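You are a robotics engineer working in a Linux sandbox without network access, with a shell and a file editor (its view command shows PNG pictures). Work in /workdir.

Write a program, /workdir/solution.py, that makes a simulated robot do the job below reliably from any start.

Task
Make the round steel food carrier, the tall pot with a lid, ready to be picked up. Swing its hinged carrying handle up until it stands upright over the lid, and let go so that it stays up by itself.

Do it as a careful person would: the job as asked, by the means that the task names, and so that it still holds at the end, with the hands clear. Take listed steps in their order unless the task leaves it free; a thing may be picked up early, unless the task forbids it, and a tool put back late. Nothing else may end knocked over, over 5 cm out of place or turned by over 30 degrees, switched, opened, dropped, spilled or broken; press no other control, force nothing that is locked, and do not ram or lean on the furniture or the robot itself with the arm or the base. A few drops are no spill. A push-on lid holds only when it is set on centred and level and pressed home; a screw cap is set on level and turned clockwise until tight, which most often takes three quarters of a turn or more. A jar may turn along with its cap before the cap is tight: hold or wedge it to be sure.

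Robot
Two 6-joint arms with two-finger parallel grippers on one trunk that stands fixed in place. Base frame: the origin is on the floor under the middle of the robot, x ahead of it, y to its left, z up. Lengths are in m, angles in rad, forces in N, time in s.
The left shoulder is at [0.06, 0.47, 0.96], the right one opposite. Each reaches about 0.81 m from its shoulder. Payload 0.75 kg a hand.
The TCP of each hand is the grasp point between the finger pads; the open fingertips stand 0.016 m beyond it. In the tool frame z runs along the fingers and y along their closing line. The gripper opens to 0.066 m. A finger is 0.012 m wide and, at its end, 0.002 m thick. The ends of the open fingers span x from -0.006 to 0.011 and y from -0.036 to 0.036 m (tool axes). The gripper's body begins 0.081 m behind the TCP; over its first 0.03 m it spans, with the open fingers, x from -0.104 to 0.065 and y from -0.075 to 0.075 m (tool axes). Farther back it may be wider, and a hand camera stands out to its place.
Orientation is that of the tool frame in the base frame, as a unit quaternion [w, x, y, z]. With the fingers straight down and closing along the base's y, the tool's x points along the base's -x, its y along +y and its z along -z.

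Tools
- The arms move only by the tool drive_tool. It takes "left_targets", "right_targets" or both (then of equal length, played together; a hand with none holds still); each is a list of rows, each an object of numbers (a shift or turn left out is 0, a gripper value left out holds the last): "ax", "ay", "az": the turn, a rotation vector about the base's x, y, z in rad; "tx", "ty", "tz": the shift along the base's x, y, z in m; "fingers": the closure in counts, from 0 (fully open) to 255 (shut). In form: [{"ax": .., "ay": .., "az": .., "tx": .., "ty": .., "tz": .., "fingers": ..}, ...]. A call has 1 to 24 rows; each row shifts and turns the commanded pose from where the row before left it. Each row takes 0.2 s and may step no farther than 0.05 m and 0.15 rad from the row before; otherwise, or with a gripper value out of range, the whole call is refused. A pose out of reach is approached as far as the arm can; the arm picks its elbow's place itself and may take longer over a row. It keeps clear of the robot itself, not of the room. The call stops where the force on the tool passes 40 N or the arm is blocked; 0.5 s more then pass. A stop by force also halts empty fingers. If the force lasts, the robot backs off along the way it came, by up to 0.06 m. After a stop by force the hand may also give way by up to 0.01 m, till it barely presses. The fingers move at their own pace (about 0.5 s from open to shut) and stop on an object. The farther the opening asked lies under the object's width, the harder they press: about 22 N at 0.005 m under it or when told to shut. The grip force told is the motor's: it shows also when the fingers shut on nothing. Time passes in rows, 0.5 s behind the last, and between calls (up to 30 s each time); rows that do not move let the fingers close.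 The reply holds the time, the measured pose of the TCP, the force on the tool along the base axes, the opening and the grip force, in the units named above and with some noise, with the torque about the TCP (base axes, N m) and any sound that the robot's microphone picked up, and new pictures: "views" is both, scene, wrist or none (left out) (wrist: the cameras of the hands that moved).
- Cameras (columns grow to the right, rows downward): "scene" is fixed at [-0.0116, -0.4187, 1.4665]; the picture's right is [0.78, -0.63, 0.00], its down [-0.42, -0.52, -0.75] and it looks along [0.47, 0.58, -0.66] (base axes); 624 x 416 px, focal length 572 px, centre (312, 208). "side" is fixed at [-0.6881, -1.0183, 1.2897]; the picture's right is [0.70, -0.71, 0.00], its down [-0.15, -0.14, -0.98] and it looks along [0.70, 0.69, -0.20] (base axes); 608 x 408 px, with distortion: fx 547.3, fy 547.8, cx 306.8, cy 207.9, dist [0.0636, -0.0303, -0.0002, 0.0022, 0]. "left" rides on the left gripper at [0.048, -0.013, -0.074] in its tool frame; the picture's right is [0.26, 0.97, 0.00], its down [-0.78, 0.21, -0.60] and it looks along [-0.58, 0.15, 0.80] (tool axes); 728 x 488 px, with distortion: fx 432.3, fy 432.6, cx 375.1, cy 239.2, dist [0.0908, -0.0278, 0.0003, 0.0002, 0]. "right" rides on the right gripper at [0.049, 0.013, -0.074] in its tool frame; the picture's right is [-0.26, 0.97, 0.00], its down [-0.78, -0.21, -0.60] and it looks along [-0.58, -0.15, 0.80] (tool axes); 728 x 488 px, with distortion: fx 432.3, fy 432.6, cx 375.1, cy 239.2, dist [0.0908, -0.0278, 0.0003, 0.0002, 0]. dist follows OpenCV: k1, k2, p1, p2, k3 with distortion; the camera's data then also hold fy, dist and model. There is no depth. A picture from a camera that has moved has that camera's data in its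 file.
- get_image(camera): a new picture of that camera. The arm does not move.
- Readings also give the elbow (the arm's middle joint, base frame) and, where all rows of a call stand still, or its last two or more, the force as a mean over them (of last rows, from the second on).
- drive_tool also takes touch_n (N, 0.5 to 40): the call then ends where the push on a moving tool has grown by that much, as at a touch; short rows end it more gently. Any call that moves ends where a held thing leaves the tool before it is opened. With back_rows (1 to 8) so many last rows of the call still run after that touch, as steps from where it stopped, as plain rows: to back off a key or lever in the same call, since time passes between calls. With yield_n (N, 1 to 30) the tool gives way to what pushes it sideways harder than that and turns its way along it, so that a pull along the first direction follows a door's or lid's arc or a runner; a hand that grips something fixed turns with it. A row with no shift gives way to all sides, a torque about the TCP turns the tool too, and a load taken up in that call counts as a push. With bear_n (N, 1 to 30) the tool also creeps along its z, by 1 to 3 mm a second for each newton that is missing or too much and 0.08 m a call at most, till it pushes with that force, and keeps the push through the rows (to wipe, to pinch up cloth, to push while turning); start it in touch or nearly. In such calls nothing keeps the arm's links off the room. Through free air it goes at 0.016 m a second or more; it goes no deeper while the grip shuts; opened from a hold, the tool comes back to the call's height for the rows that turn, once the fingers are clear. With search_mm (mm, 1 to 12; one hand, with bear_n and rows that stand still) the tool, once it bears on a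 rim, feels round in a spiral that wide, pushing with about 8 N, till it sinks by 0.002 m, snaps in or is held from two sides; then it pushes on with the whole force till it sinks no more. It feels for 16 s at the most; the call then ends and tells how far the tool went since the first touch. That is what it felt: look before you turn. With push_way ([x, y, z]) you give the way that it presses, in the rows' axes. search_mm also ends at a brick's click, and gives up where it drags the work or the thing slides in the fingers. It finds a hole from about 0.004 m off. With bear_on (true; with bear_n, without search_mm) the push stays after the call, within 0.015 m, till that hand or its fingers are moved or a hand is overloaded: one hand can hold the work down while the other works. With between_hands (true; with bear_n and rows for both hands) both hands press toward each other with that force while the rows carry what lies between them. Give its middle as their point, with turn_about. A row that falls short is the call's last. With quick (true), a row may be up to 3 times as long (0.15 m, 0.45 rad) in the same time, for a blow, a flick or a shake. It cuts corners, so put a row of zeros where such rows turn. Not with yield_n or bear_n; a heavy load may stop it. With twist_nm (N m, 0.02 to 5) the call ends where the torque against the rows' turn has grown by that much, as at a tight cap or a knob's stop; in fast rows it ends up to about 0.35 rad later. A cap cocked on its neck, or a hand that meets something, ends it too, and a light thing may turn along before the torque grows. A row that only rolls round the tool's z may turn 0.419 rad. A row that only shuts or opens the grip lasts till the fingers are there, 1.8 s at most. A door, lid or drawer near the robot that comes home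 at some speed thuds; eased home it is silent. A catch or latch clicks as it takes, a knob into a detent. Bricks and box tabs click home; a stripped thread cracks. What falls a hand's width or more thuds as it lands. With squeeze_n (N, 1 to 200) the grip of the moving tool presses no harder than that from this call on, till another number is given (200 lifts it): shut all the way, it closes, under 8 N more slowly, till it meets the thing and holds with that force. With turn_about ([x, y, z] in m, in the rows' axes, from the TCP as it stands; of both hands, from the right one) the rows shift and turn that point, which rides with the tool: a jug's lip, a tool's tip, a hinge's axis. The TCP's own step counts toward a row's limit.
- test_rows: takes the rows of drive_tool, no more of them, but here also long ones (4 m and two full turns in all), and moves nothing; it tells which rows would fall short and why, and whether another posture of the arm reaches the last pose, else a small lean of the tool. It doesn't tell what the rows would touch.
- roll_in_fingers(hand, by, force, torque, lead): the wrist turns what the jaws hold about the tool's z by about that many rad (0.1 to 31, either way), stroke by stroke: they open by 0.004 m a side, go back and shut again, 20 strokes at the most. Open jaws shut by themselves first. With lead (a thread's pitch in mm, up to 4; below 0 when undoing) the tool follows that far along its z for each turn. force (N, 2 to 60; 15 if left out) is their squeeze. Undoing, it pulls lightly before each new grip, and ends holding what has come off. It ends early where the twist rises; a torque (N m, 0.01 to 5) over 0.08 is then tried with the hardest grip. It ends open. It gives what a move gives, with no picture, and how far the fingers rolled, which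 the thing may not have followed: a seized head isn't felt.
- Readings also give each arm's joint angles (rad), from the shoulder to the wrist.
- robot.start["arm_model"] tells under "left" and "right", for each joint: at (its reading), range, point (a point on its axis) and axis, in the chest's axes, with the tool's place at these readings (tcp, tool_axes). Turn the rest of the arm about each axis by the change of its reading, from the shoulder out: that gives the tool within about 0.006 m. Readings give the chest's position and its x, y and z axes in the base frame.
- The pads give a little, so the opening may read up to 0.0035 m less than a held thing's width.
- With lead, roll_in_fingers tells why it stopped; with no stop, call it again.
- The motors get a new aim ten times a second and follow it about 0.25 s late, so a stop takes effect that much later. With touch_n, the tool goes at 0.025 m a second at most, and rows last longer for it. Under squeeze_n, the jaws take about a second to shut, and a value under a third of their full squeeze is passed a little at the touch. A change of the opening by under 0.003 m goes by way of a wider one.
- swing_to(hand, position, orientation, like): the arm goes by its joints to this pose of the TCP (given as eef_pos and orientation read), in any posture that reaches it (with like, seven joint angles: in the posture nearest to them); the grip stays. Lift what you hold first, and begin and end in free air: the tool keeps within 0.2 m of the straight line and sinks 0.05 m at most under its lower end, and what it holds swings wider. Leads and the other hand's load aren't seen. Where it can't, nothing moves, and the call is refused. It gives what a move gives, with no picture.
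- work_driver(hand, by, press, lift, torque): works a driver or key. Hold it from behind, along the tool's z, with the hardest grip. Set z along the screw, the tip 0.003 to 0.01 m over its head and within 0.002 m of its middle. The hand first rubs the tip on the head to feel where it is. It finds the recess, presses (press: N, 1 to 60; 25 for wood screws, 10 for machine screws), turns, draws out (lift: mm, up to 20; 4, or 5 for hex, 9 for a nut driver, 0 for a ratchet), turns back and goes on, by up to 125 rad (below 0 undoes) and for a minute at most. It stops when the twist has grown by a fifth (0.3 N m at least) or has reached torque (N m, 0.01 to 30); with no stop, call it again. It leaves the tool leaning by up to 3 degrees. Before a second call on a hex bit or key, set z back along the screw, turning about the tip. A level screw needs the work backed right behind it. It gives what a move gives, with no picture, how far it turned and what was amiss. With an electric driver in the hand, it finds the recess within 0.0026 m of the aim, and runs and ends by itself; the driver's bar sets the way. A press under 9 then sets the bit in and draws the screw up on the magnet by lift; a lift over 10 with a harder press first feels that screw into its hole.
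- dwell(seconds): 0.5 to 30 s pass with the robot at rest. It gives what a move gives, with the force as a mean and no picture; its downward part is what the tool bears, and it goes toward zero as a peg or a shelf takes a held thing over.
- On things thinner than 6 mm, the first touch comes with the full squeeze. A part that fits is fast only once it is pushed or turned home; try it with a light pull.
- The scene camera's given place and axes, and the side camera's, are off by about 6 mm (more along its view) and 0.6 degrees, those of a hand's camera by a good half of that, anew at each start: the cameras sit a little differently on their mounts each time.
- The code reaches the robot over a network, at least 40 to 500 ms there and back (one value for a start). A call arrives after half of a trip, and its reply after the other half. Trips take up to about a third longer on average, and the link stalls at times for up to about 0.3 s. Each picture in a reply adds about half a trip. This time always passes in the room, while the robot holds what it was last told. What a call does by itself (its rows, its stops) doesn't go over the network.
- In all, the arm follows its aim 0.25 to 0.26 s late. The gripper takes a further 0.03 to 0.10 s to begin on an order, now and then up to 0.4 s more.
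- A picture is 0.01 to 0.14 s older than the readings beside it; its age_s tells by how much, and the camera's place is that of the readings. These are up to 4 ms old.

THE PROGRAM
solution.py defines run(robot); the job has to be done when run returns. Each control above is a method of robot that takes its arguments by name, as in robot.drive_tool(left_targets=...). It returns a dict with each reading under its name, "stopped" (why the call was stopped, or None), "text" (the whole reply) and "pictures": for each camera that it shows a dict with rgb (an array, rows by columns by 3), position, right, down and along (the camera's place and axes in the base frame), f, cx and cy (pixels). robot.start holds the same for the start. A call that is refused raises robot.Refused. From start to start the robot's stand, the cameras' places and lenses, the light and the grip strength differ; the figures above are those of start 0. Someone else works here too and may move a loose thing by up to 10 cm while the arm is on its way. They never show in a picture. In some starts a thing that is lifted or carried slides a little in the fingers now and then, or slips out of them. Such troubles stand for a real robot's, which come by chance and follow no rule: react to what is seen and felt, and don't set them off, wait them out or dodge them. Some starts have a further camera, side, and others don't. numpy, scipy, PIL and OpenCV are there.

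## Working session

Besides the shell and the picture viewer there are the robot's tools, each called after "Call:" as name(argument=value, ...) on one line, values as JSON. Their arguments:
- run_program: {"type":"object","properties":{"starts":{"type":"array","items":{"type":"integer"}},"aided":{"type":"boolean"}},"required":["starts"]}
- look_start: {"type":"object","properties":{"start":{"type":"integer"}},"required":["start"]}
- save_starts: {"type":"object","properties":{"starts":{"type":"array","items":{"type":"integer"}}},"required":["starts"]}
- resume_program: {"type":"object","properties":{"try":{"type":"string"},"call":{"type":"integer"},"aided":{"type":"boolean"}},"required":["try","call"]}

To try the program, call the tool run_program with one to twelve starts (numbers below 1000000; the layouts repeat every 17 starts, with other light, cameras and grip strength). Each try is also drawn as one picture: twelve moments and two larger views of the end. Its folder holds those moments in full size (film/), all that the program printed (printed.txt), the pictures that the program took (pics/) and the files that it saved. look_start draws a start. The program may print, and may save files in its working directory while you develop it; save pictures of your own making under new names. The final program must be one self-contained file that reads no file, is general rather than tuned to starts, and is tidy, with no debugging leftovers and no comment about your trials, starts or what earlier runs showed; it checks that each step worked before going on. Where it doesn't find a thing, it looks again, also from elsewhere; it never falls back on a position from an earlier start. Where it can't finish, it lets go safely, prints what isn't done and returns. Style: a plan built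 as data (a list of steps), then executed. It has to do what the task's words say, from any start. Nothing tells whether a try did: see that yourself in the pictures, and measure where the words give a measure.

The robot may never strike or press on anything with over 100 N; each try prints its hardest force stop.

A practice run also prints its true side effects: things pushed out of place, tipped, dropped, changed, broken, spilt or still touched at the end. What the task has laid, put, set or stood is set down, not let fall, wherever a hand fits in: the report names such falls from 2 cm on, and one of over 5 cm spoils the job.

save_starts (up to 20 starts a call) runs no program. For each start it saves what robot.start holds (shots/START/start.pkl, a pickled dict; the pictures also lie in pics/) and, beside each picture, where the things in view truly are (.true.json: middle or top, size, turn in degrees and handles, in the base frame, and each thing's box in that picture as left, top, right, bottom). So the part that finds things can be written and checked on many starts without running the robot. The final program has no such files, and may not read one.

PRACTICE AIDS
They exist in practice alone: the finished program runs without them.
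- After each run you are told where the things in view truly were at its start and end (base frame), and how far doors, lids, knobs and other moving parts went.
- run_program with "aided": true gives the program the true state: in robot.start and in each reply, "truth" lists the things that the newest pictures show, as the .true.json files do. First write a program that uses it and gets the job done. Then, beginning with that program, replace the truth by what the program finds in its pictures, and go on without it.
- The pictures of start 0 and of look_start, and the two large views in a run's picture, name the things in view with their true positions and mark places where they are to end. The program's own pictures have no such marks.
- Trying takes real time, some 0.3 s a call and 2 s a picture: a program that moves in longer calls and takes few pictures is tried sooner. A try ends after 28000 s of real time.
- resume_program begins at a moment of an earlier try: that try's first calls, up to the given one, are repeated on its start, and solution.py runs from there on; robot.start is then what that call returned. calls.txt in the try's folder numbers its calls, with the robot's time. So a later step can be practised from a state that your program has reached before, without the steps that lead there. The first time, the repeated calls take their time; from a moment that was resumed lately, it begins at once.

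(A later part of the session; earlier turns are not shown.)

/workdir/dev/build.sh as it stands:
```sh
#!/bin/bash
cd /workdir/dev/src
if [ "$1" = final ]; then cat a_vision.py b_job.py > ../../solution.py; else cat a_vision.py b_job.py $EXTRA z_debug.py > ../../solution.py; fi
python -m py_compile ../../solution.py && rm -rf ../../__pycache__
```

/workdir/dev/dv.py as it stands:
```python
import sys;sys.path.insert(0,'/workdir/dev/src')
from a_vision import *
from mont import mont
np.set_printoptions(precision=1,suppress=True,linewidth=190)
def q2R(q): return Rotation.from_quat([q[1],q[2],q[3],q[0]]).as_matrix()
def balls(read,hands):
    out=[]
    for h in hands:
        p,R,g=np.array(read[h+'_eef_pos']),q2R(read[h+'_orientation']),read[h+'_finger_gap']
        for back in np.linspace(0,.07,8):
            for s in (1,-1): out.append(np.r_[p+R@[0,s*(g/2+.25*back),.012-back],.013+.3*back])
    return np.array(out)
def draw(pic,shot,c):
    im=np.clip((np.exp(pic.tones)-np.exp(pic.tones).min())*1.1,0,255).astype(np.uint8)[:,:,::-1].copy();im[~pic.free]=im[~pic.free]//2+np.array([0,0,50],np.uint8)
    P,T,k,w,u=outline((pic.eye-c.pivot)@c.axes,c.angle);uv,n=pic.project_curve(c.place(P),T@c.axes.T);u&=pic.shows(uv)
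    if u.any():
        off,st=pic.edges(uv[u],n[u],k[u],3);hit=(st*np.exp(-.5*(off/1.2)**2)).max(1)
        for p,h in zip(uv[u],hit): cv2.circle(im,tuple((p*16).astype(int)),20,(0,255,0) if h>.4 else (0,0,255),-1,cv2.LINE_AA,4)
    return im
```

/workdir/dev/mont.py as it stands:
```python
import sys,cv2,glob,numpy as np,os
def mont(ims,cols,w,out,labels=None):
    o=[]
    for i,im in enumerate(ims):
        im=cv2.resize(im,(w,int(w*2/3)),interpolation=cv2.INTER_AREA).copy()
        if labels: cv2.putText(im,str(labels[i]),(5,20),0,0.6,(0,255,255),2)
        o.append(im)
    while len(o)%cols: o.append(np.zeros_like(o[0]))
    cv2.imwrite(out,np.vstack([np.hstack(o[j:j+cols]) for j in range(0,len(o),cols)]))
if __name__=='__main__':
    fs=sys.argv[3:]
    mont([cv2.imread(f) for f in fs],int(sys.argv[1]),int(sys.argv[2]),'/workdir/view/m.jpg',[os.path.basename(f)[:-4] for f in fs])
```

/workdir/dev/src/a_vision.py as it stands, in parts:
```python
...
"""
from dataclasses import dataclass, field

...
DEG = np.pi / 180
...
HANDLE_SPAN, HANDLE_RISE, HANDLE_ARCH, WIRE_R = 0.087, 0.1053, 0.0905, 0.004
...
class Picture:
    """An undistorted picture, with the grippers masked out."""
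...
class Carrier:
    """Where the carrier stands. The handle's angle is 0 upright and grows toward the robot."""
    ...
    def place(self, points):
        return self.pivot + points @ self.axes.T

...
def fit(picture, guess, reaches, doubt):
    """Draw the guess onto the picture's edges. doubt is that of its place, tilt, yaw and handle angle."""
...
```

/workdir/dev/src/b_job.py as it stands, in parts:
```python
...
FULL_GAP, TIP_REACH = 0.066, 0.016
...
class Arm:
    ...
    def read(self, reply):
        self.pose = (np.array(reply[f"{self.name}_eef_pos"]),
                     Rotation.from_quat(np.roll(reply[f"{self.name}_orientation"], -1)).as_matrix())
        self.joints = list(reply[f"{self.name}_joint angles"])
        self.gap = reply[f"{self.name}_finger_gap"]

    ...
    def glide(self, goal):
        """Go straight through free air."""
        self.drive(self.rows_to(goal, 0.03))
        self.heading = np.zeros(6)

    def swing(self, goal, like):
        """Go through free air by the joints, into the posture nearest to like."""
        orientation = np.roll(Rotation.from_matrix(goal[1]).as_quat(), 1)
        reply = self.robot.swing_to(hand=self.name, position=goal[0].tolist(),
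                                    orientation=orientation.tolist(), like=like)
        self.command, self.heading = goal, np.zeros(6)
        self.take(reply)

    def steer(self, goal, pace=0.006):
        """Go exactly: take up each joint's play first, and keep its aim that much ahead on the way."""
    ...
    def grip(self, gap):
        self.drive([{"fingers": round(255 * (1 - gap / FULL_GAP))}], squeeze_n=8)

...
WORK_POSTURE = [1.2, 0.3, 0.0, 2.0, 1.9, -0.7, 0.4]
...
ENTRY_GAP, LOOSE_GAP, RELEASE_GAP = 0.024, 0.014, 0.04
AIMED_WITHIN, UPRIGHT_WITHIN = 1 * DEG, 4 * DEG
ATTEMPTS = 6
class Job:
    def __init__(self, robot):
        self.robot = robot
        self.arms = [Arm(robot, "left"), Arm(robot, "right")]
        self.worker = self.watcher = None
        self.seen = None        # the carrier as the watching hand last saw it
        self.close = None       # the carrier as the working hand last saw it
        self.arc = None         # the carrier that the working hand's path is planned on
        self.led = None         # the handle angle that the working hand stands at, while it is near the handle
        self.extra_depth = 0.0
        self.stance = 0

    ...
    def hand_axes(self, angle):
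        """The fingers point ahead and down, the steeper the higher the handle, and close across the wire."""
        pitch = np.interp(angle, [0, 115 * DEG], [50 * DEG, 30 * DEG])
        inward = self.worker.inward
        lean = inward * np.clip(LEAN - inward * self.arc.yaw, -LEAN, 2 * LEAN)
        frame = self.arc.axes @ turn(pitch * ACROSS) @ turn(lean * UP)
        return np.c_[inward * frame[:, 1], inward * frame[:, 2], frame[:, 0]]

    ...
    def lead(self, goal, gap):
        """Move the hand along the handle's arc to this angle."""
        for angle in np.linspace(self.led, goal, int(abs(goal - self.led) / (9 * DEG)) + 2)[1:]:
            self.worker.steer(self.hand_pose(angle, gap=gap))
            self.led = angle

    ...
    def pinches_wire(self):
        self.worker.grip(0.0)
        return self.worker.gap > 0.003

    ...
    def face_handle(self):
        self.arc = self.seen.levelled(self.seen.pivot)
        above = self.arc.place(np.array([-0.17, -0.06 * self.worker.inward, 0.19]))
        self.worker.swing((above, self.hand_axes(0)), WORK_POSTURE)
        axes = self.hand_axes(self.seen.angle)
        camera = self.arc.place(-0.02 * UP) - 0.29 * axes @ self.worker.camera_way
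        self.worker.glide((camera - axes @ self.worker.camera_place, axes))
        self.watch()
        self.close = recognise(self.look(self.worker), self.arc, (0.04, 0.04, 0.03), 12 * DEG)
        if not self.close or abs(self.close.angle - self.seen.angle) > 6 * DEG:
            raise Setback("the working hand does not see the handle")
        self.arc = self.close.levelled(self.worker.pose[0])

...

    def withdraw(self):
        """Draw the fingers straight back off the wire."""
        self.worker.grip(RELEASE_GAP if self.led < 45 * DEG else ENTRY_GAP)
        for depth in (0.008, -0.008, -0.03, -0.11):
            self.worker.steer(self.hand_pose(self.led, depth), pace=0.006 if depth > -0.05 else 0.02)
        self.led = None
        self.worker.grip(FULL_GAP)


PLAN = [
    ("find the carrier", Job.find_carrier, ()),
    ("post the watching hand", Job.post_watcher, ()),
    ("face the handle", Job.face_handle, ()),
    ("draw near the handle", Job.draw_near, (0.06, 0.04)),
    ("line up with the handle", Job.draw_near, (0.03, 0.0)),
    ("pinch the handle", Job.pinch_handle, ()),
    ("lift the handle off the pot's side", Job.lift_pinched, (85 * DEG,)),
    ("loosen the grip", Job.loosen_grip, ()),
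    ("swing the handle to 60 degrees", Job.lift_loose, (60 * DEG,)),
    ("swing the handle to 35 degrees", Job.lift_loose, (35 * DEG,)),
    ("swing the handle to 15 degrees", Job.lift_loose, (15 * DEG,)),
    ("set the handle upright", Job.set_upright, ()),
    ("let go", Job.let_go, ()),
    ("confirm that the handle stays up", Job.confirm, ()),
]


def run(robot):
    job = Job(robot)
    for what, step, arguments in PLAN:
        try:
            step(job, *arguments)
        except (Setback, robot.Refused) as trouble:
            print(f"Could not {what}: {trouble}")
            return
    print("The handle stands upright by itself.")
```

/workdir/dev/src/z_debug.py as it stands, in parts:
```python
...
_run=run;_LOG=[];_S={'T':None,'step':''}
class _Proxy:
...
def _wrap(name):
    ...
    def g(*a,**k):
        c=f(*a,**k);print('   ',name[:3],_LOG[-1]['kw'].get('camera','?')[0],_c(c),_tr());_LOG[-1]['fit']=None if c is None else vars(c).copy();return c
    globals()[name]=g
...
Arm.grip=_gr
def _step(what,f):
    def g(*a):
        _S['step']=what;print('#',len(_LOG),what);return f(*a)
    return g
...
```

View /workdir/runs/006_start7/film.png

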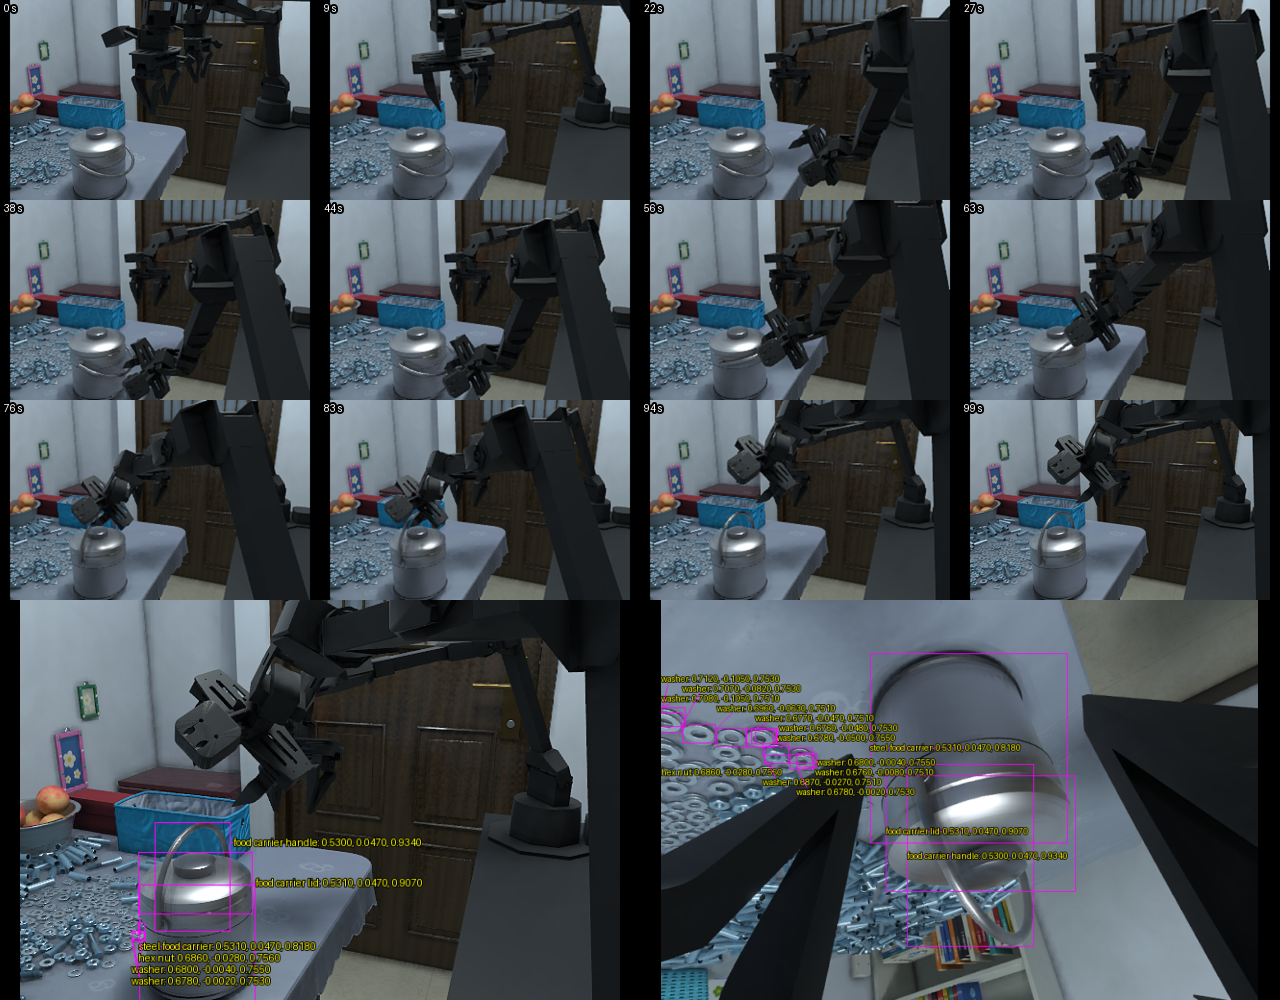

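```bash
cd /workdir/dev; python - <<'E'
s=open('src/b_job.py').read()
a=s.index('    def withdraw(self):')
s=s[:a]+'''    def withdraw(self):
        """Open the fingers and draw them straight back off the wire."""
        self.worker.grip(RELEASE_GAP if self.led < 45 * DEG else ENTRY_GAP)
        self.led = None
        position, axes = self.worker.pose
        position = position - self.worker.inward * (LOOSE_GAP / 2 - WIRE_R) * axes[:, 1]
        for back, pace in ((0.012, 0.006), (0.028, 0.006), (0.05, 0.006), (0.13, 0.02)):
            self.worker.steer((position - back * axes[:, 2], axes), pace)

    def stands_free(self):
        return self.led is None and abs(self.seen.angle) <= UPRIGHT_WITHIN

    def lay_back(self):
        if self.led is not None and self.pinches_wire():
            self.worker.grip(LOOSE_GAP)
            self.lead(max(self.led, self.hung - 8 * DEG), LOOSE_GAP)

    def get_clear(self):
        if self.led is not None:
            self.withdraw()

    def park(self):
        parking, self.parking = self.parking, None
        if parking:
            self.worker.glide(parking)
            self.worker.grip(FULL_GAP)


Step = namedtuple("Step", "what action arguments", defaults=[()])

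SURVEY = [
    Step("find the carrier", Job.find_carrier),
    Step("post the watching hand", Job.post_watcher),
]
RAISING = [
    Step("face the handle", Job.face_handle),
    Step("draw near the handle", Job.draw_near, (0.06, 0.04)),
    Step("line up with the handle", Job.draw_near, (0.03, 0.0)),
    Step("pinch the handle", Job.pinch_handle),
    Step("lift the handle off the carrier's side", Job.lift_pinched, (85 * DEG,)),
    Step("loosen the grip", Job.loosen_grip),
    Step("swing the handle to 60 degrees", Job.lift_loose, (60 * DEG,)),
    Step("swing the handle to 35 degrees", Job.lift_loose, (35 * DEG,)),
    Step("swing the handle to 15 degrees", Job.lift_loose, (15 * DEG,)),
    Step("set the handle upright", Job.set_upright),
    Step("let go", Job.let_go),
]
PLAN = SURVEY + RAISING + [Step("confirm that the handle stays up", Job.confirm)]
BACK_OFF = [
    Step("lay the handle back", Job.lay_back),
    Step("draw the fingers back", Job.get_clear),
    Step("park the hand", Job.park),
]


def carry_out(step, job):
    """Do one step and tell whether it worked."""
    try:
        step.action(job, *step.arguments)
    except (Setback, job.robot.Refused) as trouble:
        print(f"Could not {step.what}: {trouble}.")
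        return False
    return True


def run(robot):
    job = Job(robot)
    for _ in range(ATTEMPTS):
        if all(step in RAISING and job.stands_free() or carry_out(step, job) for step in PLAN):
            print(f"The handle stands by itself, {abs(job.seen.angle) / DEG:.1f} degrees from upright.")
            return
        for step in BACK_OFF:
            carry_out(step, job)
    print("Not done: the carrier's handle is not standing upright.")
'''
s=s.replace('''        above = self.arc.place(np.array([-0.17, -0.06 * self.worker.inward, 0.19]))
        self.worker.swing((above, self.hand_axes(0)), WORK_POSTURE)
''','''        above = self.arc.place(np.array([-0.17, -0.06 * self.worker.inward, 0.19])), self.hand_axes(0)
        self.worker.swing(above, WORK_POSTURE)
        self.parking, self.hung = above, self.seen.angle
''')
s=s.replace('''        self.extra_depth = 0.0
''','''        self.hung = None        # the angle that the handle hung at
        self.parking = None     # the working hand's pose in free air, while it is away from there
        self.extra_depth = 0.0
''')
open('src/b_job.py','w').write(s)
s=open('src/a_vision.py').read()
s=s.replace('from dataclasses import','from collections import namedtuple\nfrom dataclasses import')
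open('src/a_vision.py','w').write(s)
s=open('src/z_debug.py').read()
s=s.replace("print('    ","_p('    ").replace("print('   '","_p('   '")
a=s.index('def _step(')
s=s[:a]+'''_F=[]
def _p(*a): _F.append(' '.join(map(str,a)))
_carry=carry_out
def carry_out(step,job):
    _S['step']=step.what;_p('#',len(_LOG),step.what);ok=_carry(step,job)
    if not ok: _p('FAILED',step.what)
    return ok
def run(robot):
    try: _run(_Proxy(robot))
    finally: _pk.dump((robot.start,_LOG),open('log.pkl','wb'));open('debug.txt','w').write('\\n'.join(_F)+'\\n')
'''
open('src/z_debug.py','w').write(s)
E
./build.sh; df -h /workdir | tail -1; du -sh /workdir/runs/006_start7
```

```text
/dev/vda        252G  1.9G   80G   3% /
36M	/workdir/runs/006_start7
```

Call:
run_program(starts=[0,1,2,3,4,5,6,8,9,10,11,13], aided=true)

```text
start 0: the program ran to its end; ended at 96 s after 54 calls; force stops 0; side effects: none; picture: runs/007_start0/film.png
truly, at the start (base frame, m): food carrier handle middle [0.421, -0.05, 0.843], turned to 114.0 degrees (shut 114.0, open 0.0); food carrier lid middle [0.48, -0.05, 0.907], turned -90.0 degrees; steel food carrier middle [0.48, -0.05, 0.818], turned -90.0 degrees; hex nut middle [0.64, -0.012, 0.754], turned -53.0 degrees; steel sleeve middle [0.641, 0.231, 0.768], turned 128.0 degrees; washer middle [0.653, 0.011, 0.751], turned -42.0 degrees; cone bolt middle [0.668, 0.133, 0.756], turned 47.0 degrees; hex nut middle [0.666, -0.017, 0.762], turned -59.0 degrees; steel sleeve middle [0.652, 0.243, 0.771], turned 48.0 degrees; steel sleeve middle [0.664, 0.208, 0.757], turned -96.0 degrees; washer middle [0.628, -0.102, 0.753], turned -49.0 degrees; washer middle [0.63, -0.104, 0.755], turned -87.0 degrees; buried steel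 sleeve middle [0.654, 0.24, 0.757], turned 64.0 degrees; washer middle [0.638, -0.09, 0.751], turned -52.0 degrees; washer middle [0.626, -0.108, 0.751], turned -47.0 degrees; hex nut middle [0.679, -0.009, 0.754], turned -75.0 degrees
truly, at the end (base frame, m): food carrier handle middle [0.483, -0.049, 0.934], turned to 0.6 degrees (shut 114.0, open 0.0); food carrier lid middle [0.483, -0.049, 0.907], turned -89.0 degrees; steel food carrier middle [0.483, -0.049, 0.818], turned -89.0 degrees; steel sleeve middle [0.641, 0.231, 0.768], turned 128.0 degrees; steel sleeve middle [0.652, 0.243, 0.771], turned 48.0 degrees; steel sleeve middle [0.674, 0.261, 0.772], turned -126.0 degrees; washer middle [0.653, 0.011, 0.751], turned -42.0 degrees; steel sleeve middle [0.649, 0.309, 0.764], turned 114.0 degrees; buried steel sleeve middle [0.672, 0.277, 0.763], turned 101.0 degrees; buried steel sleeve middle [0.663, 0.29, 0.757], turned 86.0 degrees; steel sleeve middle [0.632, 0.35, 0.763], turned -65.0 degrees; cone bolt middle [0.704, 0.094, 0.763], turned 24.0 degrees; buried steel sleeve middle [0.649, 0.329, 0.757], turned -53.0 degrees; steel sleeve middle [0.662, 0.333, 0.774], turned -119.0 degrees; washer middle [0.626, -0.068, 0.753], turned -34.0 degrees; washer middle [0.627, -0.07, 0.755], turned -67.0 degrees
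truly, parts that move: food carrier handle turns from 114 (shut) to 0 (open) degrees: 114 at the start, 0.6 to 114 on the way, 0.6 at the end
The handle stands by itself, 0.4 degrees from upright.

start 1: the program ran to its end; ended at 104 s after 54 calls; force stops 0; side effects: none; picture: runs/007_start1/film.png
truly, at the start (base frame, m): food carrier handle middle [0.471, 0.05, 0.843], turned to 114.0 degrees (shut 114.0, open 0.0); food carrier lid middle [0.53, 0.05, 0.907], turned -90.0 degrees; steel food carrier middle [0.53, 0.05, 0.818], turned -90.0 degrees
truly, at the end (base frame, m): food carrier handle middle [0.529, 0.048, 0.934], turned to 0.3 degrees (shut 114.0, open 0.0); food carrier lid middle [0.53, 0.048, 0.907], turned -89.0 degrees; steel food carrier middle [0.53, 0.048, 0.818], turned -89.0 degrees; washer middle [0.678, -0.05, 0.755], turned -54.0 degrees; washer middle [0.676, -0.048, 0.753], turned -67.0 degrees; washer middle [0.677, -0.047, 0.751], turned -84.0 degrees; hex nut middle [0.686, -0.027, 0.756], turned -35.0 degrees; washer middle [0.696, -0.063, 0.751], turned -45.0 degrees; washer middle [0.708, -0.105, 0.751], turned -44.0 degrees; washer middle [0.707, -0.082, 0.753], turned -87.0 degrees; washer middle [0.676, -0.008, 0.751], turned -47.0 degrees; washer middle [0.687, -0.027, 0.751], turned -37.0 degrees; washer middle [0.712, -0.104, 0.753], turned -46.0 degrees; washer middle [0.68, -0.004, 0.755], turned -87.0 degrees; washer middle [0.678, -0.002, 0.753], turned -49.0 degrees; washer middle [0.718, -0.126, 0.755], turned -68.0 degrees
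truly, parts that move: food carrier handle turns from 114 (shut) to 0 (open) degrees: 114 at the start, 0.3 to 114 on the way, 0.3 at the end
The handle stands by itself, 0.1 degrees from upright.

start 2: the program ran to its end; ended at 97 s after 56 calls; force stops 0; side effects: none; picture: runs/007_start2/film.png
truly, at the start (base frame, m): food carrier handle middle [0.471, 0.0, 0.843], turned to 114.0 degrees (shut 114.0, open 0.0); food carrier lid middle [0.53, 0.0, 0.907], turned -90.0 degrees; steel food carrier middle [0.53, 0.0, 0.818], turned -90.0 degrees
truly, at the end (base frame, m): food carrier handle middle [0.531, 0.002, 0.934], turned to 0.3 degrees (shut 114.0, open 0.0); food carrier lid middle [0.531, 0.002, 0.907], turned -90.0 degrees; steel food carrier middle [0.531, 0.002, 0.818], turned -90.0 degrees; washer middle [0.672, 0.027, 0.751], turned -62.0 degrees; hex nut middle [0.69, 0.038, 0.754], turned -53.0 degrees; washer middle [0.703, 0.061, 0.751], turned -42.0 degrees; hex nut middle [0.716, 0.033, 0.762], turned -59.0 degrees; cone bolt middle [0.754, 0.144, 0.763], turned 24.0 degrees; steel sleeve middle [0.682, 0.4, 0.763], turned -65.0 degrees; washer middle [0.676, -0.018, 0.753], turned -34.0 degrees; washer middle [0.677, -0.02, 0.755], turned -67.0 degrees; hex nut middle [0.713, 0.028, 0.754], turned -67.0 degrees; hex nut middle [0.693, -0.002, 0.754], turned -66.0 degrees; hex nut middle [0.729, 0.04, 0.754], turned -75.0 degrees; hex nut middle [0.696, -0.021, 0.762], turned -65.0 degrees; washer middle [0.751, 0.064, 0.759], turned -71.0 degrees
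truly, parts that move: food carrier handle turns from 114 (shut) to 0 (open) degrees: 114 at the start, 0.3 to 114 on the way, 0.3 at the end
The handle stands by itself, 0.0 degrees from upright.

start 3: the program ran to its end; ended at 91 s after 55 calls; force stops 0; side effects: none; picture: runs/007_start3/film.png
truly, at the start (base frame, m): food carrier handle middle [0.421, -0.05, 0.843], turned to 114.0 degrees (shut 114.0, open 0.0); food carrier lid middle [0.48, -0.05, 0.907], turned -90.0 degrees; steel food carrier middle [0.48, -0.05, 0.818], turned -90.0 degrees; washer middle [0.628, -0.15, 0.755], turned -54.0 degrees; washer middle [0.626, -0.148, 0.753], turned -67.0 degrees; washer middle [0.627, -0.147, 0.751], turned -84.0 degrees; hex nut middle [0.636, -0.128, 0.756], turned -35.0 degrees; washer middle [0.626, -0.108, 0.751], turned -47.0 degrees; washer middle [0.646, -0.163, 0.751], turned -45.0 degrees; washer middle [0.629, -0.104, 0.755], turned -87.0 degrees; washer middle [0.628, -0.102, 0.753], turned -49.0 degrees; washer middle [0.637, -0.127, 0.751], turned -37.0 degrees; washer middle [0.657, -0.182, 0.753], turned -87.0 degrees; washer middle [0.658, -0.205, 0.751], turned -44.0 degrees; washer middle [0.662, -0.205, 0.753], turned -46.0 degrees; washer middle [0.668, -0.226, 0.755], turned -68.0 degrees
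truly, at the end (base frame, m): food carrier handle middle [0.479, -0.047, 0.934], turned to 0.3 degrees (shut 114.0, open 0.0); food carrier lid middle [0.48, -0.047, 0.907], turned -92.0 degrees; steel food carrier middle [0.48, -0.047, 0.818], turned -92.0 degrees; steel sleeve middle [0.641, 0.231, 0.768], turned 128.0 degrees; steel sleeve middle [0.652, 0.243, 0.771], turned 48.0 degrees; steel sleeve middle [0.664, 0.208, 0.757], turned -96.0 degrees; washer middle [0.622, -0.023, 0.751], turned -62.0 degrees; cone bolt middle [0.672, 0.221, 0.761], turned -95.0 degrees; hex nut middle [0.64, -0.012, 0.754], turned -53.0 degrees; washer middle [0.653, 0.011, 0.751], turned -42.0 degrees; steel sleeve middle [0.674, 0.26, 0.772], turned -126.0 degrees; steel sleeve middle [0.649, 0.309, 0.764], turned 114.0 degrees; buried steel sleeve middle [0.672, 0.277, 0.763], turned 101.0 degrees; hex nut middle [0.666, -0.017, 0.762], turned -59.0 degrees; cone bolt middle [0.704, 0.094, 0.763], turned 24.0 degrees; buried steel sleeve middle [0.663, 0.29, 0.757], turned 86.0 degrees
truly, parts that move: food carrier handle turns from 114 (shut) to 0 (open) degrees: 114 at the start, 0.3 to 114 on the way, 0.3 at the end
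The handle stands by itself, 0.2 degrees from upright.

start 4: the program ran to its end; ended at 96 s after 57 calls; force stops 0; side effects: none; picture: runs/007_start4/film.png
truly, at the start (base frame, m): food carrier handle middle [0.471, 0.05, 0.843], turned to 114.0 degrees (shut 114.0, open 0.0); food carrier lid middle [0.53, 0.05, 0.907], turned -90.0 degrees; steel food carrier middle [0.53, 0.05, 0.818], turned -90.0 degrees; washer middle [0.678, -0.05, 0.755], turned -54.0 degrees; washer middle [0.676, -0.048, 0.753], turned -67.0 degrees; washer middle [0.677, -0.047, 0.751], turned -84.0 degrees; washer middle [0.676, -0.008, 0.751], turned -47.0 degrees; washer middle [0.68, -0.004, 0.755], turned -87.0 degrees; hex nut middle [0.686, -0.027, 0.756], turned -35.0 degrees; washer middle [0.678, -0.002, 0.753], turned -49.0 degrees
truly, at the end (base frame, m): food carrier handle middle [0.528, 0.047, 0.934], turned to 0.4 degrees (shut 114.0, open 0.0); food carrier lid middle [0.529, 0.046, 0.907], turned -92.0 degrees; steel food carrier middle [0.529, 0.046, 0.818], turned -92.0 degrees; washer middle [0.678, -0.05, 0.755], turned -54.0 degrees; washer middle [0.676, -0.048, 0.753], turned -67.0 degrees; washer middle [0.677, -0.047, 0.751], turned -84.0 degrees; hex nut middle [0.686, -0.027, 0.756], turned -35.0 degrees; washer middle [0.696, -0.063, 0.751], turned -45.0 degrees; washer middle [0.676, -0.008, 0.751], turned -47.0 degrees; washer middle [0.68, -0.004, 0.755], turned -87.0 degrees; washer middle [0.687, -0.027, 0.751], turned -37.0 degrees; washer middle [0.678, -0.002, 0.753], turned -49.0 degrees; washer middle [0.707, -0.082, 0.753], turned -87.0 degrees; washer middle [0.708, -0.105, 0.751], turned -44.0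 degrees; washer middle [0.712, -0.104, 0.753], turned -46.0 degrees; washer middle [0.712, -0.079, 0.751], turned -63.0 degrees
truly, parts that move: food carrier handle turns from 114 (shut) to 0 (open) degrees: 114 at the start, 0.4 to 114 on the way, 0.4 at the end
The handle stands by itself, 0.0 degrees from upright.

start 5: the program ran to its end; ended at 99 s after 54 calls; force stops 0; side effects: none; picture: runs/007_start5/film.png
truly, at the start (base frame, m): food carrier handle middle [0.471, 0.0, 0.843], turned to 114.0 degrees (shut 114.0, open 0.0); food carrier lid middle [0.53, 0.0, 0.907], turned -90.0 degrees; steel food carrier middle [0.53, 0.0, 0.818], turned -90.0 degrees
truly, at the end (base frame, m): food carrier handle middle [0.53, 0.003, 0.934], turned to -0.4 degrees (shut 114.0, open 0.0); food carrier lid middle [0.53, 0.003, 0.907], turned -90.0 degrees; steel food carrier middle [0.53, 0.003, 0.818], turned -90.0 degrees; steel sleeve middle [0.691, 0.281, 0.768], turned 128.0 degrees; steel sleeve middle [0.714, 0.258, 0.757], turned -96.0 degrees; washer middle [0.672, 0.027, 0.751], turned -62.0 degrees; hex nut middle [0.69, 0.038, 0.754], turned -53.0 degrees; cone bolt middle [0.722, 0.271, 0.761], turned -95.0 degrees; washer middle [0.703, 0.061, 0.751], turned -42.0 degrees; steel sleeve middle [0.699, 0.359, 0.764], turned 114.0 degrees; hex nut middle [0.716, 0.033, 0.762], turned -59.0 degrees; cone bolt middle [0.754, 0.144, 0.763], turned 24.0 degrees; steel sleeve middle [0.755, 0.222, 0.757], turned 127.0 degrees; washer middle [0.676, -0.018, 0.753], turned -34.0 degrees; washer middle [0.677, -0.02, 0.755], turned -67.0 degrees; hex nut middle [0.713, 0.028, 0.754], turned -67.0 degrees
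truly, parts that move: food carrier handle turns from 114 (shut) to 0 (open) degrees: 114 at the start, -0.4 to 114 on the way, -0.4 at the end
The handle stands by itself, 0.6 degrees from upright.

start 6: the program ran to its end; ended at 119 s after 56 calls; force stops 0; side effects: none; picture: runs/007_start6/film.png
truly, at the start (base frame, m): food carrier handle middle [0.421, -0.05, 0.843], turned to 114.0 degrees (shut 114.0, open 0.0); food carrier lid middle [0.48, -0.05, 0.907], turned -90.0 degrees; steel food carrier middle [0.48, -0.05, 0.818], turned -90.0 degrees; washer middle [0.628, -0.15, 0.755], turned -54.0 degrees; washer middle [0.626, -0.148, 0.753], turned -67.0 degrees; washer middle [0.627, -0.147, 0.751], turned -84.0 degrees; hex nut middle [0.636, -0.127, 0.756], turned -35.0 degrees; washer middle [0.626, -0.108, 0.751], turned -47.0 degrees; washer middle [0.63, -0.104, 0.755], turned -87.0 degrees; washer middle [0.628, -0.102, 0.753], turned -49.0 degrees; washer middle [0.646, -0.163, 0.751], turned -45.0 degrees; washer middle [0.637, -0.127, 0.751], turned -37.0 degrees; washer middle [0.657, -0.182, 0.753], turned -87.0 degrees; washer middle [0.658, -0.205, 0.751], turned -44.0 degrees; washer middle [0.662, -0.204, 0.753], turned -46.0 degrees; washer middle [0.627, -0.07, 0.755], turned -67.0 degrees
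truly, at the end (base frame, m): food carrier handle middle [0.484, -0.047, 0.934], turned to -0.5 degrees (shut 114.0, open 0.0); food carrier lid middle [0.483, -0.047, 0.907], turned -88.0 degrees; steel food carrier middle [0.483, -0.047, 0.818], turned -88.0 degrees; steel sleeve middle [0.641, 0.231, 0.768], turned 128.0 degrees; steel sleeve middle [0.652, 0.243, 0.771], turned 48.0 degrees; steel sleeve middle [0.664, 0.208, 0.757], turned -96.0 degrees; washer middle [0.622, -0.023, 0.751], turned -62.0 degrees; hex nut middle [0.64, -0.012, 0.754], turned -53.0 degrees; cone bolt middle [0.672, 0.222, 0.761], turned -95.0 degrees; washer middle [0.653, 0.011, 0.751], turned -42.0 degrees; steel sleeve middle [0.674, 0.261, 0.772], turned -126.0 degrees; steel sleeve middle [0.649, 0.309, 0.764], turned 114.0 degrees; buried steel sleeve middle [0.672, 0.277, 0.763], turned 101.0 degrees; hex nut middle [0.666, -0.017, 0.762], turned -59.0 degrees; buried steel sleeve middle [0.663, 0.29, 0.757], turned 86.0 degrees; cone bolt middle [0.704, 0.094, 0.763], turned 24.0 degrees
truly, parts that move: food carrier handle turns from 114 (shut) to 0 (open) degrees: 114 at the start, -0.5 to 114 on the way, -0.5 at the end
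The handle stands by itself, 0.6 degrees from upright.

start 8: the program ran to its end; ended at 93 s after 54 calls; force stops 0; side effects: none; picture: runs/007_start8/film.png
truly, at the start (base frame, m): food carrier handle middle [0.471, 0.0, 0.843], turned to 114.0 degrees (shut 114.0, open 0.0); food carrier lid middle [0.53, 0.0, 0.907], turned -90.0 degrees; steel food carrier middle [0.53, 0.0, 0.818], turned -90.0 degrees
truly, at the end (base frame, m): food carrier handle middle [0.532, -0.004, 0.934], turned to 0.6 degrees (shut 114.0, open 0.0); food carrier lid middle [0.533, -0.004, 0.907], turned -91.0 degrees; steel food carrier middle [0.533, -0.004, 0.818], turned -91.0 degrees; washer middle [0.678, -0.1, 0.755], turned -54.0 degrees; washer middle [0.676, -0.098, 0.753], turned -67.0 degrees; washer middle [0.677, -0.097, 0.751], turned -84.0 degrees; hex nut middle [0.686, -0.077, 0.756], turned -35.0 degrees; washer middle [0.696, -0.113, 0.751], turned -45.0 degrees; washer middle [0.708, -0.155, 0.751], turned -44.0 degrees; washer middle [0.707, -0.132, 0.753], turned -87.0 degrees; washer middle [0.676, -0.058, 0.751], turned -47.0 degrees; washer middle [0.712, -0.154, 0.753], turned -46.0 degrees; washer middle [0.687, -0.077, 0.751], turned -37.0 degrees; washer middle [0.68, -0.054, 0.755], turned -87.0 degrees; washer middle [0.678, -0.052, 0.753], turned -49.0 degrees; washer middle [0.718, -0.176, 0.755], turned -68.0 degrees
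truly, parts that move: food carrier handle turns from 114 (shut) to 0 (open) degrees: 114 at the start, 0.6 to 114 on the way, 0.6 at the end
The handle stands by itself, 0.4 degrees from upright.

start 9: the program ran to its end; ended at 98 s after 54 calls; force stops 0; side effects: none; picture: runs/007_start9/film.png
truly, at the start (base frame, m): food carrier handle middle [0.421, -0.05, 0.843], turned to 114.0 degrees (shut 114.0, open 0.0); food carrier lid middle [0.48, -0.05, 0.907], turned -90.0 degrees; steel food carrier middle [0.48, -0.05, 0.818], turned -90.0 degrees; washer middle [0.628, -0.15, 0.755], turned -54.0 degrees; washer middle [0.626, -0.148, 0.753], turned -67.0 degrees
truly, at the end (base frame, m): food carrier handle middle [0.48, -0.049, 0.934], turned to 0.2 degrees (shut 114.0, open 0.0); food carrier lid middle [0.481, -0.049, 0.907], turned -89.0 degrees; steel food carrier middle [0.481, -0.049, 0.818], turned -89.0 degrees; steel sleeve middle [0.641, 0.231, 0.768], turned 128.0 degrees; steel sleeve middle [0.652, 0.243, 0.771], turned 48.0 degrees; steel sleeve middle [0.664, 0.208, 0.757], turned -96.0 degrees; washer middle [0.622, -0.023, 0.751], turned -62.0 degrees; hex nut middle [0.64, -0.012, 0.754], turned -53.0 degrees; steel sleeve middle [0.672, 0.244, 0.771], turned 42.0 degrees; washer middle [0.653, 0.011, 0.751], turned -42.0 degrees; cone bolt middle [0.672, 0.222, 0.761], turned -95.0 degrees; steel sleeve middle [0.674, 0.261, 0.772], turned -126.0 degrees; hex nut middle [0.666, -0.017, 0.762], turned -59.0 degrees; steel sleeve middle [0.649, 0.309, 0.764], turned 114.0 degrees; buried steel sleeve middle [0.672, 0.277, 0.763], turned 101.0 degrees; cone bolt middle [0.704, 0.094, 0.763],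 turned 24.0 degrees
truly, parts that move: food carrier handle turns from 114 (shut) to 0 (open) degrees: 114 at the start, 0.2 to 114 on the way, 0.2 at the end
The handle stands by itself, 0.0 degrees from upright.

start 10: the program ran to its end; ended at 239 s after 120 calls; force stops 0; side effects: none; picture: runs/007_start10/film.png
truly, at the start (base frame, m): food carrier handle middle [0.471, 0.05, 0.843], turned to 114.0 degrees (shut 114.0, open 0.0); food carrier lid middle [0.53, 0.05, 0.907], turned -90.0 degrees; steel food carrier middle [0.53, 0.05, 0.818], turned -90.0 degrees
truly, at the end (base frame, m): food carrier handle middle [0.471, 0.05, 0.843], turned to 114.0 degrees (shut 114.0, open 0.0); food carrier lid middle [0.53, 0.05, 0.907], turned -90.0 degrees; steel food carrier middle [0.53, 0.05, 0.818], turned -90.0 degrees; washer middle [0.678, -0.05, 0.755], turned -54.0 degrees; washer middle [0.676, -0.048, 0.753], turned -67.0 degrees; washer middle [0.677, -0.047, 0.751], turned -84.0 degrees; hex nut middle [0.686, -0.027, 0.756], turned -35.0 degrees; washer middle [0.696, -0.063, 0.751], turned -45.0 degrees; washer middle [0.708, -0.105, 0.751], turned -44.0 degrees; washer middle [0.707, -0.082, 0.753], turned -87.0 degrees; washer middle [0.676, -0.008, 0.751], turned -47.0 degrees; washer middle [0.712, -0.104, 0.753], turned -46.0 degrees; washer middle [0.687, -0.027, 0.751], turned -37.0 degrees; washer middle [0.68, -0.004, 0.755], turned -87.0 degrees; washer middle [0.678, -0.002, 0.753], turned -49.0 degrees; washer middle [0.712, -0.079, 0.751], turned -63.0 degrees
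truly, parts that move: food carrier handle turns from 114 (shut) to 0 (open) degrees: 114 at the start, 114 to 114 on the way, 114 at the end
Could not draw near the handle: the handle is not where it was.
Could not draw near the handle: the handle is not where it was.
Could not draw near the handle: the handle is not where it was.
Could not draw near the handle: the handle is not where it was.
Could not draw near the handle: the handle is not where it was.
Could not draw near the handle: the handle is not where it was.
Not done: the carrier's handle is not standing upright.

start 11: the program ran to its end; ended at 95 s after 55 calls; force stops 0; side effects: none; picture: runs/007_start11/film.png
truly, at the start (base frame, m): food carrier handle middle [0.471, 0.0, 0.843], turned to 114.0 degrees (shut 114.0, open 0.0); food carrier lid middle [0.53, 0.0, 0.907], turned -90.0 degrees; steel food carrier middle [0.53, 0.0, 0.818], turned -90.0 degrees; steel sleeve middle [0.691, 0.281, 0.768], turned 128.0 degrees; steel sleeve middle [0.702, 0.293, 0.771], turned 48.0 degrees; buried steel sleeve middle [0.704, 0.29, 0.757], turned 64.0 degrees
truly, at the end (base frame, m): food carrier handle middle [0.529, -0.001, 0.934], turned to 0.6 degrees (shut 114.0, open 0.0); food carrier lid middle [0.53, -0.001, 0.907], turned -90.0 degrees; steel food carrier middle [0.53, -0.001, 0.818], turned -90.0 degrees; washer middle [0.678, -0.1, 0.755], turned -54.0 degrees; washer middle [0.676, -0.098, 0.753], turned -67.0 degrees; washer middle [0.677, -0.097, 0.751], turned -84.0 degrees; hex nut middle [0.686, -0.078, 0.756], turned -35.0 degrees; washer middle [0.696, -0.113, 0.751], turned -45.0 degrees; washer middle [0.708, -0.155, 0.751], turned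 -44.0 degrees; washer middle [0.707, -0.132, 0.753], turned -87.0 degrees; washer middle [0.676, -0.058, 0.751], turned -47.0 degrees; washer middle [0.712, -0.155, 0.753], turned -46.0 degrees; washer middle [0.687, -0.077, 0.751], turned -37.0 degrees; washer middle [0.679, -0.054, 0.755], turned -87.0 degrees; washer middle [0.678, -0.052, 0.753], turned -49.0 degrees; washer middle [0.712, -0.129, 0.751], turned -63.0 degrees
truly, parts that move: food carrier handle turns from 114 (shut) to 0 (open) degrees: 114 at the start, 0.6 to 114 on the way, 0.6 at the end
The handle stands by itself, 0.3 degrees from upright.

start 13: the program ran to its end; ended at 93 s after 55 calls; force stops 0; side effects: none; picture: runs/007_start13/film.png
truly, at the start (base frame, m): food carrier handle middle [0.471, 0.0, 0.843], turned to 114.0 degrees (shut 114.0, open 0.0); food carrier lid middle [0.53, 0.0, 0.907], turned -90.0 degrees; steel food carrier middle [0.53, 0.0, 0.818], turned -90.0 degrees
truly, at the end (base frame, m): food carrier handle middle [0.528, -0.001, 0.934], turned to -0.2 degrees (shut 114.0, open 0.0); food carrier lid middle [0.528, -0.001, 0.907], turned -88.0 degrees; steel food carrier middle [0.528, -0.001, 0.818], turned -88.0 degrees; washer middle [0.678, -0.1, 0.755], turned -54.0 degrees; washer middle [0.676, -0.098, 0.753], turned -67.0 degrees; washer middle [0.677, -0.097, 0.751], turned -84.0 degrees; hex nut middle [0.686, -0.078, 0.756], turned -35.0 degrees; washer middle [0.696, -0.113, 0.751], turned -45.0 degrees; washer middle [0.708, -0.155, 0.751], turned -44.0 degrees; washer middle [0.707, -0.132, 0.753], turned -87.0 degrees; washer middle [0.712, -0.155, 0.753], turned -46.0 degrees; washer middle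 [0.676, -0.058, 0.751], turned -47.0 degrees; washer middle [0.687, -0.077, 0.751], turned -37.0 degrees; washer middle [0.718, -0.176, 0.755], turned -68.0 degrees; washer middle [0.679, -0.054, 0.755], turned -87.0 degrees; washer middle [0.678, -0.052, 0.753], turned -49.0 degrees
truly, parts that move: food carrier handle turns from 114 (shut) to 0 (open) degrees: 114 at the start, -0.2 to 114 on the way, -0.2 at the end
The handle stands by itself, 0.3 degrees from upright.
```

```bash
cd /workdir/dev; cat > lg.py <<'E'
from dv import *
import pickle,glob
def load(run):
    start,L=pickle.load(open(f'/workdir/runs/{run}/log.pkl','rb'));last=start;out=[]
    for i,e in enumerate(L):
        r=e['reply']
        if 'left_eef_pos' in r: last=r
        if e['call']=='get_image':
            c=e['kw']['camera'];out.append(dict(run=run,i=i,step=e['step'],cam=c,shot=r['pictures'][c],read=last,fit=e.get('fit'),T=e['T']))
    return out
def pic(x): return Picture(x['shot'],balls(x['read'],['left','right']))
def car(x): return Carrier(**x['fit'])
def worker(X): return [x for x in X if x['step']=='face the handle'][1]['cam']
E
cat > t7.py <<'E'
from lg import *
ims=[];lab=[]
for k in (10,1,4,0):
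    X=load(f'007_start{k}');w=worker(X);W=[x for x in X if x['cam']==w and x['step']!='find the carrier'][:3]
    prev=None
    for x in W:
        v=pic(x);c=car(x) if x['fit'] else fit(v,prev,(14,10,6,4),(.008,.012,.015,.01));prev=c
        ims.append(draw(v,0,c));lab.append(f"{k} b{c.body_score:.2f} w{c.handle_score:.2f}")
mont(ims,3,600,'/workdir/view/m.jpg',lab)
E
python t7.py; cd ../runs; for k in 0 1 2 3 4 5 6 8 9 10 11 13; do echo "== $k"; awk '/face the handle/{f=1} /lift the handle/{exit} /FAILED/{exit} f' 007_start$k/debug.txt | grep -E 'rec|ref|grip 0.0 ' | awk 'NR==2||NR==4||NR==6||NR==7' | cut -d'|' -f1; done
```

```text
== 0
    rec r p [468.  -62.2 860.4] r [ 1.9  1.6 -5.3] th 113.6 b 0.64 w 0.50 
    ref r p [478.1 -73.8 865. ] r [ 2.2  1.3 -5.3] th 113.4 b 0.70 w 0.45 
    ref r p [483.8 -73.5 870.6] r [ 2.7  0.9 -4.5] th 113.1 b 0.74 w 0.47 
    grip 0.0 0.0081
== 1
    rec l p [525.6  57.5 868.2] r [-0.6 -0.2  1. ] th 113.1 b 0.60 w 0.50 
    ref l p [529.5  61.  870.3] r [-0.9 -0.4  0.9] th 113.0 b 0.66 w 0.47 
    ref l p [531.1  61.4 872.3] r [-1.2 -0.6  0.3] th 113.1 b 0.73 w 0.49 
    grip 0.0 0.0075
== 2
    rec r p [525.6   5.2 875.9] r [ 0.4 -1.5 -0.7] th 113.5 b 0.65 w 0.51 
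    ref r p [525.2   4.1 875. ] r [ 0.7 -1.2 -0.3] th 113.1 b 0.74 w 0.52 
    ref r p [525.6   3.6 874.7] r [ 0.9 -0.9  0.6] th 113.0 b 0.70 w 0.56 
    grip 0.0 0.0079
== 3
    rec r p [474.6 -50.4 872.7] r [-0.4 -2.1 -0.6] th 112.3 b 0.62 w 0.43 
    ref r p [474.3 -48.  874.5] r [ 0.3 -2.1  0.1] th 112.5 b 0.74 w 0.41 
    ref r p [474.2 -47.5 874.2] r [ 0.8 -2.1  0.5] th 112.7 b 0.52 w 0.54 
    grip 0.0 0.0076
== 4
    rec l p [534.9  31.9 852.2] r [-1.7  1.8 -3.1] th 113.7 b 0.61 w 0.53 
    ref l p [537.2  43.2 844.5] r [-0.9  2.7 -2.7] th 113.8 b 0.65 w 0.42 
    ref l p [538.9  48.  845.5] r [-0.7  3.1 -2.6] th 113.1 b 0.71 w 0.50 
    grip 0.0 0.0056
== 5
    rec r p [524.7 -12.4 867.4] r [ 0.2  0.7 -2.2] th 112.6 b 0.69 w 0.46 
    ref r p [531.8 -17.3 872.1] r [ 0.7 -0.3 -2.1] th 112.8 b 0.76 w 0.56 
    ref r p [533.8 -16.2 873.4] r [ 1.1 -0.4 -1.6] th 112.9 b 0.72 w 0.57 
    grip 0.0 0.0074
== 6
    rec r p [486.  -42.8 861.1] r [ 2.4  0.4 -0.1] th 114.5 b 0.62 w 0.49 
    ref r p [489.9 -52.5 859.4] r [ 2.1  0.9 -0.2] th 113.7 b 0.71 w 0.50 
    ref r p [492.2 -54.9 861.5] r [ 2.3  1.2 -0.2] th 113.1 b 0.68 w 0.63 
    grip 0.0 0.0061
== 8
    rec l p [521.9   2.5 868.2] r [-1.1  0.2  0.4] th 113.0 b 0.58 w 0.51 
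    ref l p [525.2   6.8 867.9] r [-1.4  0.4  0.2] th 112.8 b 0.64 w 0.40 
    ref l p [527.1   7.3 869.6] r [-1.6  0.5 -0.4] th 112.8 b 0.73 w 0.39 
    grip 0.0 0.0078
== 9
    rec r p [484.1 -40.2 861.7] r [1.8 0.4 1. ] th 112.9 b 0.64 w 0.48 
    ref r p [486.6 -49.4 857.9] r [1.4 1.2 0.8] th 112.8 b 0.76 w 0.57 
    ref r p [487.5 -52.  859.4] r [1.5 1.4 1.1] th 112.8 b 0.73 w 0.61 
    grip 0.0 0.0069
== 10
    rec l p [534.6  64.2 842.9] r [-2.6  2.9  2.2] th 112.9 b 0.62 w 0.51 
    ref l None 
== 11
    rec l p [535.6  -6.  866.1] r [ 0.6 -0.5 -2. ] th 113.2 b 0.63 w 0.53 
    ref l p [534.2  -3.3 861.5] r [ 0.6  0.1 -2.4] th 112.9 b 0.65 w 0.42 
    ref l p [534.   -1.9 861.5] r [ 0.5  0.3 -2.8] th 112.9 b 0.71 w 0.48 
    grip 0.0 0.0076
== 13
    rec l p [532.2 -10.4 880.6] r [ 1.3 -3.4 -1.5] th 113.1 b 0.61 w 0.59 
    ref l p [526.  -18.2 879. ] r [ 0.6 -3.  -2.1] th 113.0 b 0.70 w 0.43 
    ref l p [524.3 -16.9 876.7] r [ 0.5 -3.1 -2.5] th 113.3 b 0.56 w 0.48 
    grip 0.0 0.0058
```

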